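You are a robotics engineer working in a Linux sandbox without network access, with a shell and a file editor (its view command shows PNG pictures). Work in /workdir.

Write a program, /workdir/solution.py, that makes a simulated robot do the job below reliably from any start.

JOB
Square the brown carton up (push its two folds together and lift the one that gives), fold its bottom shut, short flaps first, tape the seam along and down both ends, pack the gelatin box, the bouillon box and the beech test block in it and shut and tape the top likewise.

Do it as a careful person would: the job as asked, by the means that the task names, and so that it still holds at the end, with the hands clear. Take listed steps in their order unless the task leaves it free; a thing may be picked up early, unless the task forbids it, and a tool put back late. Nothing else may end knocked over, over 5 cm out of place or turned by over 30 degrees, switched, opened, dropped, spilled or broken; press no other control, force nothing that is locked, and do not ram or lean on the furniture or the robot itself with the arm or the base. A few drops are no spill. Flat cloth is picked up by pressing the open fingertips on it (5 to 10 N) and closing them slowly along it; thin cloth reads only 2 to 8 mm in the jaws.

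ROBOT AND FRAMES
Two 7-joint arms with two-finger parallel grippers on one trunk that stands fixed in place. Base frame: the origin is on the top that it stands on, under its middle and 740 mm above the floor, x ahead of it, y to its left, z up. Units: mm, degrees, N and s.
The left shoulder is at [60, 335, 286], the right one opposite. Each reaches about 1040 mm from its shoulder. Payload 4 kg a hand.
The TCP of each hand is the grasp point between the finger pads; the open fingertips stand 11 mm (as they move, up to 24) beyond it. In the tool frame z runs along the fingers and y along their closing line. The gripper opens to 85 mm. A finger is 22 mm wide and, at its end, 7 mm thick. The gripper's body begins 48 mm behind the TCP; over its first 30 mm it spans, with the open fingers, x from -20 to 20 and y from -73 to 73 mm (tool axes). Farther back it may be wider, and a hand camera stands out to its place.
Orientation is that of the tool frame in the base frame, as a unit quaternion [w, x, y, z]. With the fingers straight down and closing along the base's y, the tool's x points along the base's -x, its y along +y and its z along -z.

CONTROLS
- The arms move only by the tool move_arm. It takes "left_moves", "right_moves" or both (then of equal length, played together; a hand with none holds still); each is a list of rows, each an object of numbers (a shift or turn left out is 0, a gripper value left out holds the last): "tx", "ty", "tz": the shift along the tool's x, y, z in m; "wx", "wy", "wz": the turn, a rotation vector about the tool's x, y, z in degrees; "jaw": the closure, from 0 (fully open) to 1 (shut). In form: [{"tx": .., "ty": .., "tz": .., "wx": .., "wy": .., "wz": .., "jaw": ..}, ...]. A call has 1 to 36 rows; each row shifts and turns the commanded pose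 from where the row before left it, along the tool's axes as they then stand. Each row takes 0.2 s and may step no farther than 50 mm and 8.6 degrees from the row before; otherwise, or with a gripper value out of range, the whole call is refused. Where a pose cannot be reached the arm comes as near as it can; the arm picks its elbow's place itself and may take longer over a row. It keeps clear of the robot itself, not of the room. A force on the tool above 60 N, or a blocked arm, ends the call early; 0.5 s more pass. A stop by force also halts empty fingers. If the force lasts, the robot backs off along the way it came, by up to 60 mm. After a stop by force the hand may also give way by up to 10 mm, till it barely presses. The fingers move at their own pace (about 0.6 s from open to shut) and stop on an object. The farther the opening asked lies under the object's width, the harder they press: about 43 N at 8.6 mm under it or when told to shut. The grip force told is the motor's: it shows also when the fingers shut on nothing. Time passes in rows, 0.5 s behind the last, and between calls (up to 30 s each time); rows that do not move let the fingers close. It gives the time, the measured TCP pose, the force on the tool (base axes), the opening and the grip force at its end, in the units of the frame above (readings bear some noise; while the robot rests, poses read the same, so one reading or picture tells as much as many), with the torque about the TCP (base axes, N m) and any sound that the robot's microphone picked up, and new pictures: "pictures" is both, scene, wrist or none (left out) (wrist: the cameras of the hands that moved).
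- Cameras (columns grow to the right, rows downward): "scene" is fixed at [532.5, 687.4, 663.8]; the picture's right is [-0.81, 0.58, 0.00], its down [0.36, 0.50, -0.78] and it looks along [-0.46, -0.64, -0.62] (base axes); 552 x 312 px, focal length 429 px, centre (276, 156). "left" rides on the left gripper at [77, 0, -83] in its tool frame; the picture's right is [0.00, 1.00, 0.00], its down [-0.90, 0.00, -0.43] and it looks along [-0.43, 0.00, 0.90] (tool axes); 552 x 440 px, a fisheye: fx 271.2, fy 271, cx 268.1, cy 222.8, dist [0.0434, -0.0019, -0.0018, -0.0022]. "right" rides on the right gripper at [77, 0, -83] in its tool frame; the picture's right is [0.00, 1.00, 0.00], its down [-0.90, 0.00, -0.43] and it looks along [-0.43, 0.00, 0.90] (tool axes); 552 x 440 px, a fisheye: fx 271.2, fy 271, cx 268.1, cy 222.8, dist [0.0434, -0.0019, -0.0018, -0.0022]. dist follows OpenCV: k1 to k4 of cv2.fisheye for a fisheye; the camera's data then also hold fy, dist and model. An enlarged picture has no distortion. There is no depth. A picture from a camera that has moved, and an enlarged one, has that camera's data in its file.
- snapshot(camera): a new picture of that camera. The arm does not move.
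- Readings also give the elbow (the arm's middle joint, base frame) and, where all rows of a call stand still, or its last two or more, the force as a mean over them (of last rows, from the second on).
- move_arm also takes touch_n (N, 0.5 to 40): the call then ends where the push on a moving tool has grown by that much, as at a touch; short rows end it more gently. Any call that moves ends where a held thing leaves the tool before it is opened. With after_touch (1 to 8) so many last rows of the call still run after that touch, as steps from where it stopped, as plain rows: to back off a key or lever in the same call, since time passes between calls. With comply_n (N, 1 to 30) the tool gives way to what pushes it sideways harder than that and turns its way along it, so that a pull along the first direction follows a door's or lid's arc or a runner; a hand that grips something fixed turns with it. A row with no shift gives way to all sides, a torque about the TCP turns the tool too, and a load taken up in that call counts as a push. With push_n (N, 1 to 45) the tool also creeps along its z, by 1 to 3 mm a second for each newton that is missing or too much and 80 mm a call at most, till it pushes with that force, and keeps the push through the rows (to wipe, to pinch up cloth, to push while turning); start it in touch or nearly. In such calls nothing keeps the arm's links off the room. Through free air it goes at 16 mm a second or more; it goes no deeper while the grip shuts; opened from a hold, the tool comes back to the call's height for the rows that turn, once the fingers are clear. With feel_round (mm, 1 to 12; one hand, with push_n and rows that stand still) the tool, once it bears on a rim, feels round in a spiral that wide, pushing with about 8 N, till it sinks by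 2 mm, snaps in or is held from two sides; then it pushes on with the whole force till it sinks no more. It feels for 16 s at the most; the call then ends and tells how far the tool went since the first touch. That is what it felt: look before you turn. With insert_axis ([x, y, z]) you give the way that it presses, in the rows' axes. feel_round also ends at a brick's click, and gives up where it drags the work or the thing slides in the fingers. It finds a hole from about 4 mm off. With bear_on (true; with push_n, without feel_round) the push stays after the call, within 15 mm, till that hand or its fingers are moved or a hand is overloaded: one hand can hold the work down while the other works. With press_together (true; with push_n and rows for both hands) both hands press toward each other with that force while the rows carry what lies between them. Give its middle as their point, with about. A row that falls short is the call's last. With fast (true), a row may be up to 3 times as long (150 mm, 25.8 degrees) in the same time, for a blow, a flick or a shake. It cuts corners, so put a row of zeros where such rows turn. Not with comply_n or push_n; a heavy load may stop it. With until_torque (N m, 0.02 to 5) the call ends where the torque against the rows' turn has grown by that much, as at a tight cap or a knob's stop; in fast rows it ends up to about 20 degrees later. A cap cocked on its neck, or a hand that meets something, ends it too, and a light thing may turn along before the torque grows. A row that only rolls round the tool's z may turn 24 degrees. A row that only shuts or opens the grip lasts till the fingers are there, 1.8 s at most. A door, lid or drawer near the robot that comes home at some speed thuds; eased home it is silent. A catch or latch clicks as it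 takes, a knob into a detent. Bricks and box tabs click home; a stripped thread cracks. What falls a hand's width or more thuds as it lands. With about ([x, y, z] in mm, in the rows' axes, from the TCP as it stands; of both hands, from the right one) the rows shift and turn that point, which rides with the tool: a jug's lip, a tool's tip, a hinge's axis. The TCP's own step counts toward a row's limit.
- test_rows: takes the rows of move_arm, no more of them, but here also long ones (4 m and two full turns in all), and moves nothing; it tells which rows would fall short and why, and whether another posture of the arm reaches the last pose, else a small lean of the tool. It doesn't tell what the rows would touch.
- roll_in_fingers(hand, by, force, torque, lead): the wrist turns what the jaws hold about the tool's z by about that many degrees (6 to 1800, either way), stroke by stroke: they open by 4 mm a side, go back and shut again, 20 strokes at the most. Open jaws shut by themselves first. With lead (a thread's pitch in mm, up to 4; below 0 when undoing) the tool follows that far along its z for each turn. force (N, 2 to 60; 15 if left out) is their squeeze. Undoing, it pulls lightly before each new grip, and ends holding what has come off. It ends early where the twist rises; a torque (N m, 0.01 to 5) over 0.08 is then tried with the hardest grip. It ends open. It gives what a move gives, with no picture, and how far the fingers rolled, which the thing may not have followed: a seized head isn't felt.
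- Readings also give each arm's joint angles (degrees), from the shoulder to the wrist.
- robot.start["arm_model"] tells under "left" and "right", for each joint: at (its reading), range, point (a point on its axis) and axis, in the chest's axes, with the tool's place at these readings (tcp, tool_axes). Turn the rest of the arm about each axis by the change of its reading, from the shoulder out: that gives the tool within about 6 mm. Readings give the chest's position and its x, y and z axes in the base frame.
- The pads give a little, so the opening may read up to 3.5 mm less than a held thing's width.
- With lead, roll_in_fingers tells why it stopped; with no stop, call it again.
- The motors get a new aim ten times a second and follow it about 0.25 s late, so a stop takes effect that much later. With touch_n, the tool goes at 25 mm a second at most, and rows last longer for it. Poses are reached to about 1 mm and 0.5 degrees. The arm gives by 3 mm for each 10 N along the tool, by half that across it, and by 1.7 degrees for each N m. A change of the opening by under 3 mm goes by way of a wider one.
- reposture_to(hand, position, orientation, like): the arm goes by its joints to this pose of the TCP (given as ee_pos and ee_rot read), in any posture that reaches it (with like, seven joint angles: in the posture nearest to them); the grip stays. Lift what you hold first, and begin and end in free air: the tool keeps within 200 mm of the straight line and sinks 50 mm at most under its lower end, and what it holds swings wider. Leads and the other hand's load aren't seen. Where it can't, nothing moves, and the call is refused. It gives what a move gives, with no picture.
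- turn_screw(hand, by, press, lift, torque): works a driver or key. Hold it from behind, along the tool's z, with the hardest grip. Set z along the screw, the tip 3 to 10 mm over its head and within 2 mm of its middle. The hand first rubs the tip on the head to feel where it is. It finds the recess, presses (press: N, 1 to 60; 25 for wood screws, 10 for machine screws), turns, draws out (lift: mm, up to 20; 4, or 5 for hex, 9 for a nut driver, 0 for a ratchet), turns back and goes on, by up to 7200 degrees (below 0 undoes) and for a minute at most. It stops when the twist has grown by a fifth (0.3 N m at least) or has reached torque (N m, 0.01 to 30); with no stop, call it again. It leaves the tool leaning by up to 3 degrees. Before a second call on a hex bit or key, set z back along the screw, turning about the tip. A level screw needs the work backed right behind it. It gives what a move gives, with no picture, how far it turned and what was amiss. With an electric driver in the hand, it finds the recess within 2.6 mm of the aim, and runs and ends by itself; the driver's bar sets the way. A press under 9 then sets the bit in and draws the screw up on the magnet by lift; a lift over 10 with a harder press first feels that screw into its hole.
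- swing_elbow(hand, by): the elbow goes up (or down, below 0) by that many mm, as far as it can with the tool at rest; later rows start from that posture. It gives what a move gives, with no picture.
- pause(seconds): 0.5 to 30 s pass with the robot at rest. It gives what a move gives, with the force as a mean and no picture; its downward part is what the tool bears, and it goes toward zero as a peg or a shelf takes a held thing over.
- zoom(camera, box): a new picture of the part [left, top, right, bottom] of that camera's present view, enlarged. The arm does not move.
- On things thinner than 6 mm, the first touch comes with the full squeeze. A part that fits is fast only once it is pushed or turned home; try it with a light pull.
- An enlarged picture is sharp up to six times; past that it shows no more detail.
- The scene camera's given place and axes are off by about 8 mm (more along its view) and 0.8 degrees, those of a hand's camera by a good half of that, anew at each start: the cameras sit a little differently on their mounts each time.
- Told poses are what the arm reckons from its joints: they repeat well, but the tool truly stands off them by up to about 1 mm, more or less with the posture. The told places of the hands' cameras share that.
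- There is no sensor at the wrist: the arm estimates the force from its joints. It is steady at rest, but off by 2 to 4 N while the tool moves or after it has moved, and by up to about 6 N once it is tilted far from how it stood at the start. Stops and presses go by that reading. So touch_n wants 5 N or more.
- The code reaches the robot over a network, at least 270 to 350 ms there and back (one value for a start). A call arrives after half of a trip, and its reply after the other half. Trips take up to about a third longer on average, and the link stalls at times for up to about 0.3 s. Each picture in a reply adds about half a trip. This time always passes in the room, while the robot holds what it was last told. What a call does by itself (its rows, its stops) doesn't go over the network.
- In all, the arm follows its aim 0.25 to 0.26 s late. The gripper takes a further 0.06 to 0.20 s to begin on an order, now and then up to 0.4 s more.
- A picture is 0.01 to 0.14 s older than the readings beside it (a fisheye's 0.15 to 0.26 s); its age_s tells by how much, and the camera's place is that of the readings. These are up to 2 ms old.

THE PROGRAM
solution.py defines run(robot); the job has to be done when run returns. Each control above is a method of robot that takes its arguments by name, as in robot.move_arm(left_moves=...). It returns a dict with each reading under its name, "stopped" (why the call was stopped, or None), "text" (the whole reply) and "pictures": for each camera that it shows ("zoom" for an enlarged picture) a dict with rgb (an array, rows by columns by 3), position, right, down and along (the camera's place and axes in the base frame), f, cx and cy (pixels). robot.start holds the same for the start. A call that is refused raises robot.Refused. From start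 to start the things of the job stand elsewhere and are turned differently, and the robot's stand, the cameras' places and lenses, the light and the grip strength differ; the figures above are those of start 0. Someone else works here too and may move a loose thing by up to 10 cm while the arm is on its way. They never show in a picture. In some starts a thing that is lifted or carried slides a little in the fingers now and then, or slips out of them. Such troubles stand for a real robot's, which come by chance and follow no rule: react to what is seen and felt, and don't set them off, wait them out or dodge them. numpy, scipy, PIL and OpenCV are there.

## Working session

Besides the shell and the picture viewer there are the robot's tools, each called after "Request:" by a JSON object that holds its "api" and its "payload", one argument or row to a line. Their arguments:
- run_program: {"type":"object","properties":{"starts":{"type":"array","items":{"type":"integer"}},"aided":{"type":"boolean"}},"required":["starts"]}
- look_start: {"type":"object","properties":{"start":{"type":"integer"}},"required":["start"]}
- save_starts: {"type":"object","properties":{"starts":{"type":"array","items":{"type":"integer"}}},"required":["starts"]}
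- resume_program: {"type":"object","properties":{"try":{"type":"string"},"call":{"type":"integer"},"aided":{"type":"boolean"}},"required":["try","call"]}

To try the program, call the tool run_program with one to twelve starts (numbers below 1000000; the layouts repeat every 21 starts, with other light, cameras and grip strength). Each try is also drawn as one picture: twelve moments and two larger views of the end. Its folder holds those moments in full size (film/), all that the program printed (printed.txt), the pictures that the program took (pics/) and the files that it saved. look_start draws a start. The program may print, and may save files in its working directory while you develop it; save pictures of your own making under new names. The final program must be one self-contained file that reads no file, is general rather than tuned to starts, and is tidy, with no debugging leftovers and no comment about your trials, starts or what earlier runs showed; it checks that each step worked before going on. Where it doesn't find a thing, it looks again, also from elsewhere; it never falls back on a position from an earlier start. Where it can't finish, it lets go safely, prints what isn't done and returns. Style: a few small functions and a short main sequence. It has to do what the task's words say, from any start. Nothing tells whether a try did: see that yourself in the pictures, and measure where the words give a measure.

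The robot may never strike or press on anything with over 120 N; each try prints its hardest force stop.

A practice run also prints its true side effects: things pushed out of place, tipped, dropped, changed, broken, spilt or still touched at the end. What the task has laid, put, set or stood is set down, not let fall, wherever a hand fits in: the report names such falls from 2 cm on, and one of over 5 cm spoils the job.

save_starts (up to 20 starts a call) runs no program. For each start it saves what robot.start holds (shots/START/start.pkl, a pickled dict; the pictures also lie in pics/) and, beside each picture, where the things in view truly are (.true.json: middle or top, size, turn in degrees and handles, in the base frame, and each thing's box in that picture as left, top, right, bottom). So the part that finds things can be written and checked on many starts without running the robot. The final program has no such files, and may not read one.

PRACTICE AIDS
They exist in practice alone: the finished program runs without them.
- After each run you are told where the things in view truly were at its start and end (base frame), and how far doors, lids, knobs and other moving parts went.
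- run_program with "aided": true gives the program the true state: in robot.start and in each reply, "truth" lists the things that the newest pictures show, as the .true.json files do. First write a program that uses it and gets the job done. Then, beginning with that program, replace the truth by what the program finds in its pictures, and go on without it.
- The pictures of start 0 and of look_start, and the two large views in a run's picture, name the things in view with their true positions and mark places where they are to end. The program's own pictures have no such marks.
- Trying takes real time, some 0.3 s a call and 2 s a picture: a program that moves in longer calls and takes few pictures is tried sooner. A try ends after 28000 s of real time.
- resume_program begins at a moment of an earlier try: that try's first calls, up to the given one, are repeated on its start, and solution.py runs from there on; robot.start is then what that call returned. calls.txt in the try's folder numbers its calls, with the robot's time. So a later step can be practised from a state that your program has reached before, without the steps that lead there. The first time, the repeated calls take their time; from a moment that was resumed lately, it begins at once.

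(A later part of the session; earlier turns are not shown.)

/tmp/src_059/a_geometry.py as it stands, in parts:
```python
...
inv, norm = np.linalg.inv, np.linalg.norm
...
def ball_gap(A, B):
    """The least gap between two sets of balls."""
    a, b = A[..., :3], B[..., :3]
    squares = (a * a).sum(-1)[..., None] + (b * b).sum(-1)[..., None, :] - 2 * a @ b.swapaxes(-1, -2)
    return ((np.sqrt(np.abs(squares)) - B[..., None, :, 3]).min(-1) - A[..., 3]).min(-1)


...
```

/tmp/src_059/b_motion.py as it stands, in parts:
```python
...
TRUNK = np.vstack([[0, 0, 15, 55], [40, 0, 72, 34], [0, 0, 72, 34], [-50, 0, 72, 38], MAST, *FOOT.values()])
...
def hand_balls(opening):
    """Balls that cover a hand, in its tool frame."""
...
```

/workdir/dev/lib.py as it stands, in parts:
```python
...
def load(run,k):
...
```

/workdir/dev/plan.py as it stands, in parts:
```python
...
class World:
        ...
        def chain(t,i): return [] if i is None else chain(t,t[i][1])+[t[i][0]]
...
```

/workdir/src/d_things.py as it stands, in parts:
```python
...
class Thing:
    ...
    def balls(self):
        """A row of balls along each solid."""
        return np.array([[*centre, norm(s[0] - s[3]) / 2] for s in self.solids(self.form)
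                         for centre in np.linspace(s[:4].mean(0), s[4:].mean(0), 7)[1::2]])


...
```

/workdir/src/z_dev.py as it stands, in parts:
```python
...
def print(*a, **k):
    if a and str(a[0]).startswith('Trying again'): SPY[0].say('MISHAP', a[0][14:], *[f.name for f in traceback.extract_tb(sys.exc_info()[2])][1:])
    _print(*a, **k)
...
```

View /workdir/runs/059_start31/film.png

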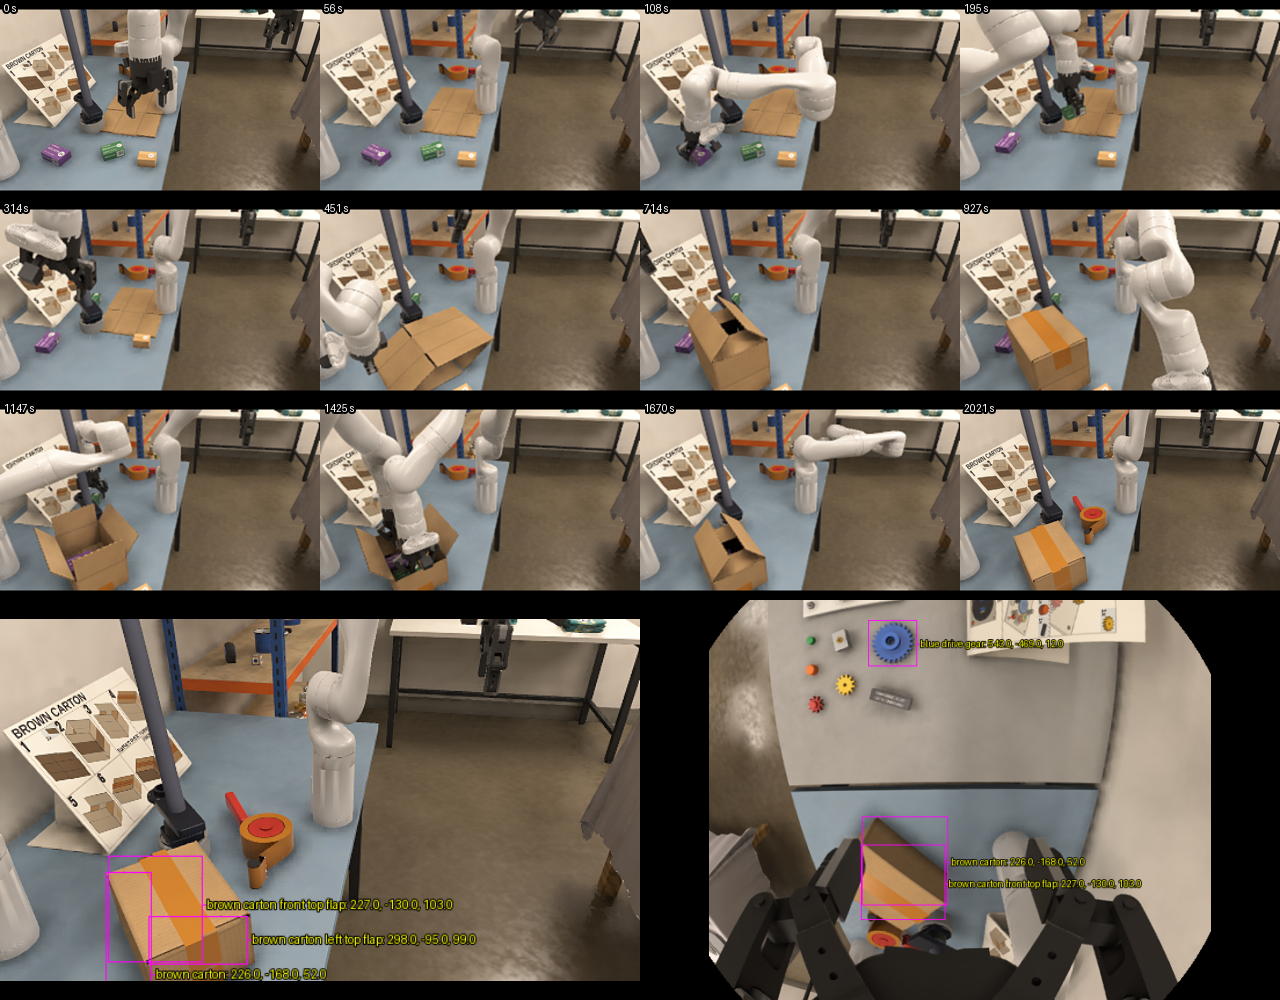

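```bash
cd /workdir; cat runs/05[789]*/log.txt | grep -c " hop "; grep -B1 -E " hop .*off=([2-9][0-9]|[0-9]{3})" runs/05[789]*/log.txt | grep -v '^--' | sed -E 's/runs.//; s/.log.txt.//; s/ +/ /g; s/stopped.*one//; s/t=[0-9]+ //; s/start//; s/\. / /g' | cut -c1-130 | head -50
```

```text
6574
057_26 #307 hop r[ 227 -142 245] q=[-44 -20 -50 131 -38 66 -78] off=2 
057_26 #308 hop l[ 345 -135 673] q=[-26 23 -75 85 -70 52 -76] off=32 [-26 39 -99 85 -38 34 -94.]
057_33 #25 hop l[ 90 47 1069] q=[-130 -60 12 86 -16 -28 -10] off=1 
057_33 #26 hop l[535 103 656] q=[-78 -44 -55 121 35 -56 145] off=126 [-170 -82 18 122 -8 -112 19.]
057_33 #27 hop l[248 224 895] q=[-87 -50 -30 127 -6 -86 168] off=29 [-110 -60 -23 127 -8 -82 139.]
057_33 #28 hop l[ 76 73 809] q=[-103 -73 -17 134 -33 -92 174] off=21 [-122 -77 -5 134 -33 -78 153.]
057_33 #29 hop l[147 -96 505] q=[-21 37 -85 140 56 -55 -4] off=141 [-158 -104 19 142 -60 -71 138.]
057_35 #99 hop l[-114 91 170] q=[ 146 7 -11 141 -125 -38 -77] off=6 
057_35 #100 hop l[-122 131 622] q=[ 71 -22 16 142 -96 106 -155] off=101 [ 172 -63 31 142 -137 14 -108.]
057_37 #31 l[ 112.1 -171 141.5] F[-1 0 -1] w=43.2/13
057_37 #32 hop l[ 16 -176 141] q=[ 61 55 -68 86 52 74 78] off=39  [ 75 62 -77 84 60 82 117.]
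058_31 REFUSED left [-184 60 496.] [ 29 -68 -100 103 52 78 10.] it found no way there; nothing moved
058_31 #78 hop l[ 24 241 601] q=[ 39 -43 -74 97 48 114 44] off=20 [ 29 -62 -55 97 37 96 65.]
058_31 #229 hop l[382 100 419] q=[-31 -21 -62 102 1 57 46] off=3 
058_31 #230 hop l[ 48 47 727] q=[104 -25 -36 110 87 82 60] off=107 [ 30 -61 -24 110 -20 24 146.]
058_31 #231 hop l[-49 157 678] q=[ 63 -29 -81 89 64 107 54] off=21 [ 54 -48 -62 89 45 86 70.]
058_34 #271 hop l[182 25 373] q=[ 17 39 -88 78 21 108 -154] off=17 [ 20 51 -105 78 31 115 -170.]
058_34 #272 hop l[165 38 372] q=[ 19 33 -84 82 20 106 -147] off=23 [ 22 49 -106 82 32 115 -169.]
058_48 #21 hop l[485 574 563] q=[-120 -30 -57 86 -34 57 1] off=4 
058_48 #22 hop l[444 540 905] q=[-115 -40 -41 79 -28 19 -12] off=28 [-123 -45 -36 79 -56 26 8.]
058_58 #65 hop r[-264 157 523] q=[ 94 1 -41 105 -100 -22 -40] off=7 
058_58 #66 hop r[-389 -58 653] q=[124 -14 -21 106 -48 3 -79] off=47  [100 -39 -17 101 -56 50 -58.]
059_31 #20 hop l[350 420 380] q=[-96 16 -98 93 16 89 -48] off=2 
059_31 #21 hop l[514 -94 630] q=[-32 39 -89 94 -86 16 18] off=41 [ -30 49 -101 94 -45 3 -14.]
059_31 #331 l[299.6 63.3 442.8] F[-1 -1 1] w=42.3/0 r[ 299 -239 442.4] F[ 0 -2 -3] w=42.3/0
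059_31 #332 hop l[ 309 -167 686] q=[-24 17 -74 90 -82 48 -69] off=35 [ -24 36 -101 90 -48 24 -87.]
059_31 #479 hop r[ -99 -126 388] q=[ -18 47 -125 132 -21 46 63] off=1 
059_31 #480 hop r[ -71 -114 554] q=[ -72 42 -136 139 -73 67 72] off=48  [ -42 61 -146 140 -87 18 75.]
059_38 REFUSED left [-44 218 642.] [ -23 80 -167 142 -136 -1 21.] it found no way there; nothing moved
059_38 #499 hop l[ 86 46 563] q=[ -80 46 -137 129 -60 44 -33] off=80 [ -39 66 -152 130 -141 -24 45.]
059_42 #306 hop l[ 136 -152 606] q=[ -19 35 -104 95 -35 39 -93] off=2 
059_42 #307 hop l[ 163 -192 609] q=[ -8 0 -58 110 -106 58 -69] off=72 [ -7 52 -119 110 -73 -14 -66.]
059_43 #290 hop l[621 -16 545] q=[ -32 46 -100 98 -70 -26 64] off=9 
059_43 #291 hop l[ 317 -233 571] q=[ 1 27 -57 100 -103 44 99] off=71 [ -6 60 -103 100 -32 -1 56.]
059_44 #262 hop r[265 -2 337] q=[ -54 44 -108 139 -9 3 -2] off=17 [ -53 45 -108 139 8 3 -19.]
059_44 #263 hop r[272 -2 328] q=[ -52 44 -106 141 -6 -1 1] off=22 [ -52 44 -106 141 16 -1 -21.]
059_46 #255 hop l[445 74 619] q=[-25 -31 -56 116 -88 -19 53] off=1 
059_46 #256 hop l[182 9 580] q=[ 69 -27 -36 127 -97 -58 68] off=77 [ 7 -60 -31 127 -55 19 21.]
059_46 #396 l[299.1 63.8 442.3] F[ 0 0 -1] w=42.0/0 r[ 299.6 -239.3 442.3] F[1 1 1] w=41.6/0
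059_46 #397 hop l[ 163 -159 662] q=[-23 14 -78 98 -88 62 -62] off=40 [ -17 43 -109 99 -48 25 -81.]
059_46 REFUSED left [218 270 699.] [ 67 -75 5 139 -58 -19 34.] it found no way there; nothing moved
059_46 #509 hop l[275 183 720] q=[ 107 -30 -8 128 -73 -104 66] off=76 [ 31 -46 -25 128 -80 -40 51.]
059_46 #510 hop l[-50 225 822] q=[126 -42 -39 123 -68 -76 50] off=23 [107 -53 -35 123 -70 -52 41.]
059_46 #511 hop l[-382 448 566] q=[117 -40 -80 119 -88 -36 38] off=43 [105 -69 -56 119 -59 6 -3.]
059_48 #21 hop l[470 652 665] q=[-126 -32 -56 83 -32 42 1] off=4 
059_48 #22 hop l[ 359 463 1069] q=[-48 -4 -48 73 -38 -69 85] off=87 [-135 -48 -34 74 -54 -6 7.]
059_48 REFUSED right [391 -91 787.] [ -56 57 -129 101 -52 14 27.] it found no way there; nothing moved
059_48 #507 hop r[202 -87 725] q=[ -85 28 -114 96 -71 86 62] off=48 [ -53 57 -136 97 -23 47 28.]
059_50 #432 hop l[212 440 717] q=[ 86 -57 -28 132 -79 -108 -44] off=6 
059_50 #433 hop l[-289 363 702] q=[111 -41 -76 124 -70 -65 -22] off=39 [ 98 -69 -54 124 -63 -26 -43.]
```

```bash
cd /workdir; cat > dev/offs.py <<'E'
import sys; sys.path.insert(0,'dev')
exec(open('dev/lib.py').read())
sc=load('059_start31',16); a=sc.arms; D=[]
for f in sorted(sum((glob.glob(f'runs/{g}/log.txt') for g in sys.argv[1:]),[])):
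    last={}
    for l in open(f):
        m=re.search(r'hop ([lr])\[.*?\] q=\[(.*?)\] off=(\d+)(.*)',l)
        if not m: continue
        h={'l':'left','r':'right'}[m[1]]; q=np.array(m[2].split(),float); k=re.search(r'\[(.*?)\]',m[4]); like=np.array(k[1].split(),float) if k else q
        if 'left the tool' in l: continue
        B=a.chain[h].balls(np.array([like,q]),hand_balls(60))
        D.append([int(m[3]),abs(like[5]),abs(like[1]),like[3],ball_gap(B[0,3:12],TRUNK),ball_gap(B[0,12:],TRUNK),B[0,6,2],B[1,6,2],norm(B[0,6]-B[1,6]),np.minimum(like-a.chain[h].low,a.chain[h].high-like).min(),abs(q[5])])
D=np.array(D)
for name,c,edges in (('j6',1,[0,10,20,30,40,55,120]),('j2',2,[0,10,20,40,60,130]),('j4',3,[0,60,120,135,140,150]),('links-trunk',4,[-99,25,50,80,120,999]),('hand-trunk',5,[-99,25,50,80,120,999]),('play',9,[-9,2,5,10,20,200])):
    print(name,*[f"{lo}:{(m:=(D[:,c]>=lo)&(D[:,c]<hi)).sum()}/{(D[m,8]>70).sum()}" for lo,hi in zip(edges,edges[1:])])
print(D[D[:,8]>70].round().astype(int))
E
python3 dev/offs.py '05[789]*'
```

```text
j6 0:143/4 10:158/4 20:145/5 30:164/1 40:403/4 55:5539/12
j2 0:415/0 10:1567/0 20:2617/3 40:1339/11 60:614/16
j4 0:76/0 60:5358/19 120:813/8 135:189/0 140:116/3
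links-trunk -99:92/0 25:141/0 50:379/1 80:498/2 120:5442/27
hand-trunk -99:93/3 25:384/3 50:581/3 80:428/4 120:5066/17
play -9:7/0 2:457/4 5:988/3 10:1206/6 20:3894/17
[[ 32  34  39  85 163 277 617 676 117  60  52]
 [126 112  82 122 129 320 346 585 574   5  56]
 [ 29  82  60 127 130 195 494 554 156  18  86]
 [ 21  78  77 134 134   0 380 407 137  11  92]
 [141  71 104 142 107 128 186 626 531   3  55]
 [101  14  63 142 146  78 480 677 472   3 106]
 [ 18 102  78  67 124  27 368 431  75  15  95]
 [ 20  96  62  97 146 132 479 589 151  21 114]
 [ 15  91  63  99 146  92 472 551  97  26 105]
 [107  24  61 110 147 -15 487 666 408  29  82]
 [ 21  86  48  89 157  44 563 651 146  31 107]
 [ 17 115  51  78 156 159 555 617  90   2 108]
 [ 23 115  49  82 157 146 567 642 118   2 106]
 [ 14  56  62  75  71  12 486 524  81  44  42]
 [ 47  50  39 101 161  73 612 693 196  44   3]
 [ 41   3  49  94 157 412 567 617  74  51  16]
 [ 35  24  36  90 165 245 630 690 139  55  48]
 [ 48  18  61 140 148  48 493 601 219   5  67]
 [ 80  24  66 130 144  92 460 581 282  15  44]
 [ 72  14  52 110 155 183 549 707 369  35  58]
 [ 71   1  60 100 149 321 502 663 240  45  44]
 [ 77  19  60 127 139 105 493 659 367  18  58]
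 [ 40  25  43  99 161 162 598 696 212  46  62]
 [ 76  40  46 128 158 155 576 650 335  17 104]
 [ 23  52  53 123 153  63 536 596 131  22  76]
 [ 43   6  69 119 140 333 432 604 223  26  36]
 [ 87   6  48  74 157 334 565 705 351  40  69]
 [ 15 111  53  70 111 113 542 582  79   6  99]
 [ 48  47  57  97 151 146 519 660 260  39  86]
 [ 39  26  69 124 140 242 432 599 218  21  65]]
```

```bash
cd /workdir; sed -n '400,590p' runs/059_start56/log.txt | grep -E "see (bou|bee|car)|MISHAP|STEP|PACKED|DROP|w=(4[3-7]|5[7-9]|60)" | sed -E 's/ +/ /g; s/stopped in row.*/TOUCH/; s/ true form.*//' | cut -c1-150 | grep -v -E "w=[0-9.]+/[0-2]$"; sed -n '580,588p' runs/059_start56/log.txt | cut -c1-120
```

```text
 #409 t=1177 l[ -33.5 -114.9 37.4] F[-1 0 1] w=44.9/4
 #410 t=1179 l[ -33.6 -114.9 37.7] F[-2 0 2] w=43.2/14
 #411 t=1181 l[ -33. -114.8 147.9] F[-1 0 -2] w=43.2/15
SIMULATED DROP item tilt 2.0
 #414 t=1187 l[106.7 -53.1 278.6] F[-1 -2 -2] w=59.7/0 heard: thud
MISHAP the bouillon box left the fingers. pack approach reach travel <genexpr> glide hop reposture check_hold
see carton [423, 425, 427, 429, 432, 434, 436, 438] ok=True q=[0.89, 0.08] 1.1s at [231.5 84.5] -91.0 [ 93.5 0. -35.5] ERR [ 2.6 -0.5] 0.0
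see bouillon box [423, 425, 427, 429, 432, 434, 436, 438] ok=True q=[0.77, 0.01] 0.9s at [161.9 -56.3] 1.9 [75. 46. 32.] ERR [-1.1 -0.2] -0.1
see beech test block [423, 425, 427, 429, 432, 434, 436, 438] ok=True q=[0.8, 0.0] 0.8s at [ 13. 237.5] -70.5 [40. 60. 35.] ERR [ 0.5 -0.2] -0.5
see carton [423, 425, 427, 429, 432, 434, 436, 438] ok=True q=[0.89, 0.08] 0.9s at [231.5 83.5] -91.0 [ 94. 0. -35.5] ERR [ 3.6 -0.5] 0.0
see bouillon box [423, 425, 427, 429, 432, 434, 436, 438] ok=True q=[0.77, 0.01] 0.9s at [161.9 -56.3] 1.9 [75. 46. 32.] ERR [-1.1 -0.2] -0.1
see beech test block [423, 425, 427, 429, 432, 434, 436, 438] ok=True q=[0.8, 0.0] 0.8s at [ 13. 237.5] -70.5 [40. 60. 35.] ERR [ 0.5 -0.2] -0.5
see bouillon box [443] ok=True q=[0.84, 0.01] 0.2s at [160.9 -53.8] 8.1 [75. 46. 32.] ERR [-2. 2.3] 6.1
see bouillon box [448] ok=True q=[0.82, 0.03] 0.2s at [159.9 -61.8] 12.6 [75. 46. 32.] ERR [-2.9 3.4] 9.6
see bouillon box [455] ok=True q=[0.85, 0.01] 0.1s at [160.4 -62.8] 8.9 [75. 46. 32.] ERR [-2.4 2.4] 5.9
see bouillon box [460] ok=True q=[0.81, 0.02] 0.1s at [159.4 -63.8] 11.1 [75. 46. 32.] ERR [-3.4 2.5] 7.1
see bouillon box [467] ok=True q=[0.85, 0.01] 0.1s at [161.4 -64.3] 8.1 [75. 46. 32.] ERR [-1.4 1.8] 4.1
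see bouillon box [472] ok=True q=[0.85, 0.0] 0.4s at [ 73.5 -82.5] -176.3 [75. 46. 32.] ERR [-2.5 0.6] -179.3
MISHAP no arm can reach a free place for the bouillon box. recover set_aside shift_item first
see carton [481, 483, 485, 487, 490, 492, 494, 496] ok=True q=[0.89, 0.07] 1.3s at [231.5 84.5] -91.0 [ 93.5 0. -35. ] ERR [ 2.6 -0.5] 0.0
see bouillon box [481, 483, 485, 487, 490, 492, 494, 496] ok=True q=[0.76, 0.0] 1.1s at [ 73.5 -84.5] -178.8 [75. 46. 32.] ERR [2.6 1.4] -1.8
see beech test block [481, 483, 485, 487, 490, 492, 494, 496] ok=True q=[0.8, 0.0] 1.0s at [ 13. 237.] -70.0 [40. 60. 35.] ERR [ 0.9 -0.3] 0.0
see carton [481, 483, 485, 487, 490, 492, 494, 496] ok=True q=[0.89, 0.07] 1.2s at [231.5 84.5] -91.0 [ 93.5 0. -35. ] ERR [ 2.6 -0.5] 0.0
see bouillon box [481, 483, 485, 487, 490, 492, 494, 496] ok=True q=[0.76, 0.0] 1.1s at [ 75.5 -84.5] -177.8 [75. 46. 32.] ERR [0.6 1.5] -0.8
see beech test block [481, 483, 485, 487, 490, 492, 494, 496] ok=True q=[0.8, 0.0] 1.0s at [ 13. 237.] -70.0 [40. 60. 35.] ERR [ 0.9 -0.3] 0.0
see bouillon box [501] ok=True q=[0.91, 0.0] 0.2s at [ 74.5 -83.5] -176.8 [75. 46. 32.] ERR [1.5 0.4] 0.2
see bouillon box [506] ok=True q=[0.85, 0.0] 0.2s at [ 75.5 -85.6] -177.3 [75. 46. 32.] ERR [ 1.5 -0.5] -0.3
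see bouillon box [513] ok=True q=[0.91, 0.0] 0.2s at [ 76. -86.1] -177.0 [75. 46. 32.] ERR [1. 0.1] -0.0
see bouillon box [518] ok=True q=[0.85, 0.0] 0.2s at [ 77.5 -88.7] -177.5 [75. 46. 32.] ERR [ 0.5 -0.3] -0.5
see bouillon box [525] ok=True q=[0.91, 0.0] 0.1s at [ 77.5 -88.7] -177.8 [75. 46. 32.] ERR [ 0.5 -0.3] -0.8
see bouillon box [530] ok=True q=[0.85, 0.0] 0.2s at [ 77.5 -89.9] -179.0 [75. 46. 32.] ERR [ 1.5 -0.2] -2.0
MISHAP no arm can reach a free place for the bouillon box. pack shift_item first
see carton [539, 541, 543, 545, 548, 550, 552, 554] ok=True q=[0.89, 0.07] 1.4s at [231.5 83.5] -90.7 [ 93.2 0. -35. ] ERR [ 3.6 -0.5] 0.3
see bouillon box [539, 541, 543, 545, 548, 550, 552, 554] ok=True q=[0.76, 0.0] 1.2s at [ 78.5 -91.9] -178.0 [75. 46. 32.] ERR [0.6 1.8] -1.0
see beech test block [539, 541, 543, 545, 548, 550, 552, 554] ok=True q=[0.8, 0.0] 1.2s at [ 13.5 237. ] -70.0 [40. 60. 35.] ERR [1.1 0.1] 0.0
see carton [539, 541, 543, 545, 548, 550, 552, 554] ok=True q=[0.89, 0.07] 1.4s at [231.5 83.5] -90.7 [ 93.2 0. -35. ] ERR [ 3.6 -0.5] 0.3
see bouillon box [539, 541, 543, 545, 548, 550, 552, 554] ok=True q=[0.76, 0.0] 1.2s at [ 78.5 -91.9] -178.0 [75. 46. 32.] ERR [0.6 1.8] -1.0
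see beech test block [539, 541, 543, 545, 548, 550, 552, 554] ok=True q=[0.8, 0.0] 1.1s at [ 13.5 237. ] -70.0 [40. 60. 35.] ERR [1.1 0.1] 0.0
see bouillon box [558] ok=True q=[0.89, 0.0] 0.2s at [ 78. -89.9] -177.5 [75. 46. 32.] ERR [ 1. -0.2] -0.5
 #563 t=1672 r[ 78.4 -89.2 38.4] F[-2 -1 0] w=44.9/4
 #564 t=1673 r[ 78.4 -89.3 38.7] F[-2 -1 2] w=43.2/15
 #565 t=1675 r[ 78.1 -90.2 148.7] F[-2 -1 -1] w=43.2/15
see carton [570] ok=True q=[0.9, 0.01] 0.3s at [227. 88.5] -90.5 [ 92.2 0. -58. ] ERR [-1.3 -5.1] 0.5
 #572 t=1694 r[206.3 49.4 67.5] F[-1 0 -1] w=43.2/14
 #573 t=1696 r[205. 49.3 53.1] F[-1 -1 -2] w=43.2/14 TOUCH
PACKED bouillon box 576 True
STEP 15 pack the beech test block: call 576 clock 1700 real 2952
see beech test block [581] ok=True q=[0.89, 0.0] 0.2s at [ 12.5 239. ] -71.0 [40. 60. 35.] ERR [-1.1 -0.1] -1.0
 #585 t=1726 l[ 12.1 239.3 34.8] F[0 2 1] w=60.4/9
 #586 t=1728 l[ 12.1 239.3 34.9] F[-1 2 1] w=60.4/23
 #587 t=1730 l[ 12.8 239.1 144.9] F[-4 1 -3] w=60.4/23
 #591 t=1738 l[239.9 256.7 103.1] F[-2 2 1] w=60.4/22 TOUCH
 #592 t=1740 l[240. 255.8 144.6] F[-2 1 -2] w=60.4/23
MISHAP the beech test block came down on something. pack shift_item put_down
  #585 t=1726 l[ 12.1 239.3  34.8] F[0 2 1] w=60.4/9
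  #586 t=1728 l[ 12.1 239.3  34.9] F[-1  2  1] w=60.4/23
  #587 t=1730 l[ 12.8 239.1 144.9] F[-4  1 -3] w=60.4/23
  #588 t=1732 hop l[120 245 154] q=[102  18  38 136  -1  61  24] off=3 
  #589 t=1734 hop l[174 248 146] q=[ 93  22  39 134   4  57  32] off=2 
  #590 t=1735 hop l[240 256 145] q=[ 85  26  40 130  10  55  38] off=3 
  #591 t=1738 l[239.9 256.7 103.1] F[-2  2  1] w=60.4/22 stopped in row 5 (left hand): the force on the tool changed by 
  #592 t=1740 l[240.  255.8 144.6] F[-2  1 -2] w=60.4/23
MISHAP the beech test block came down on something. pack shift_item put_down
```

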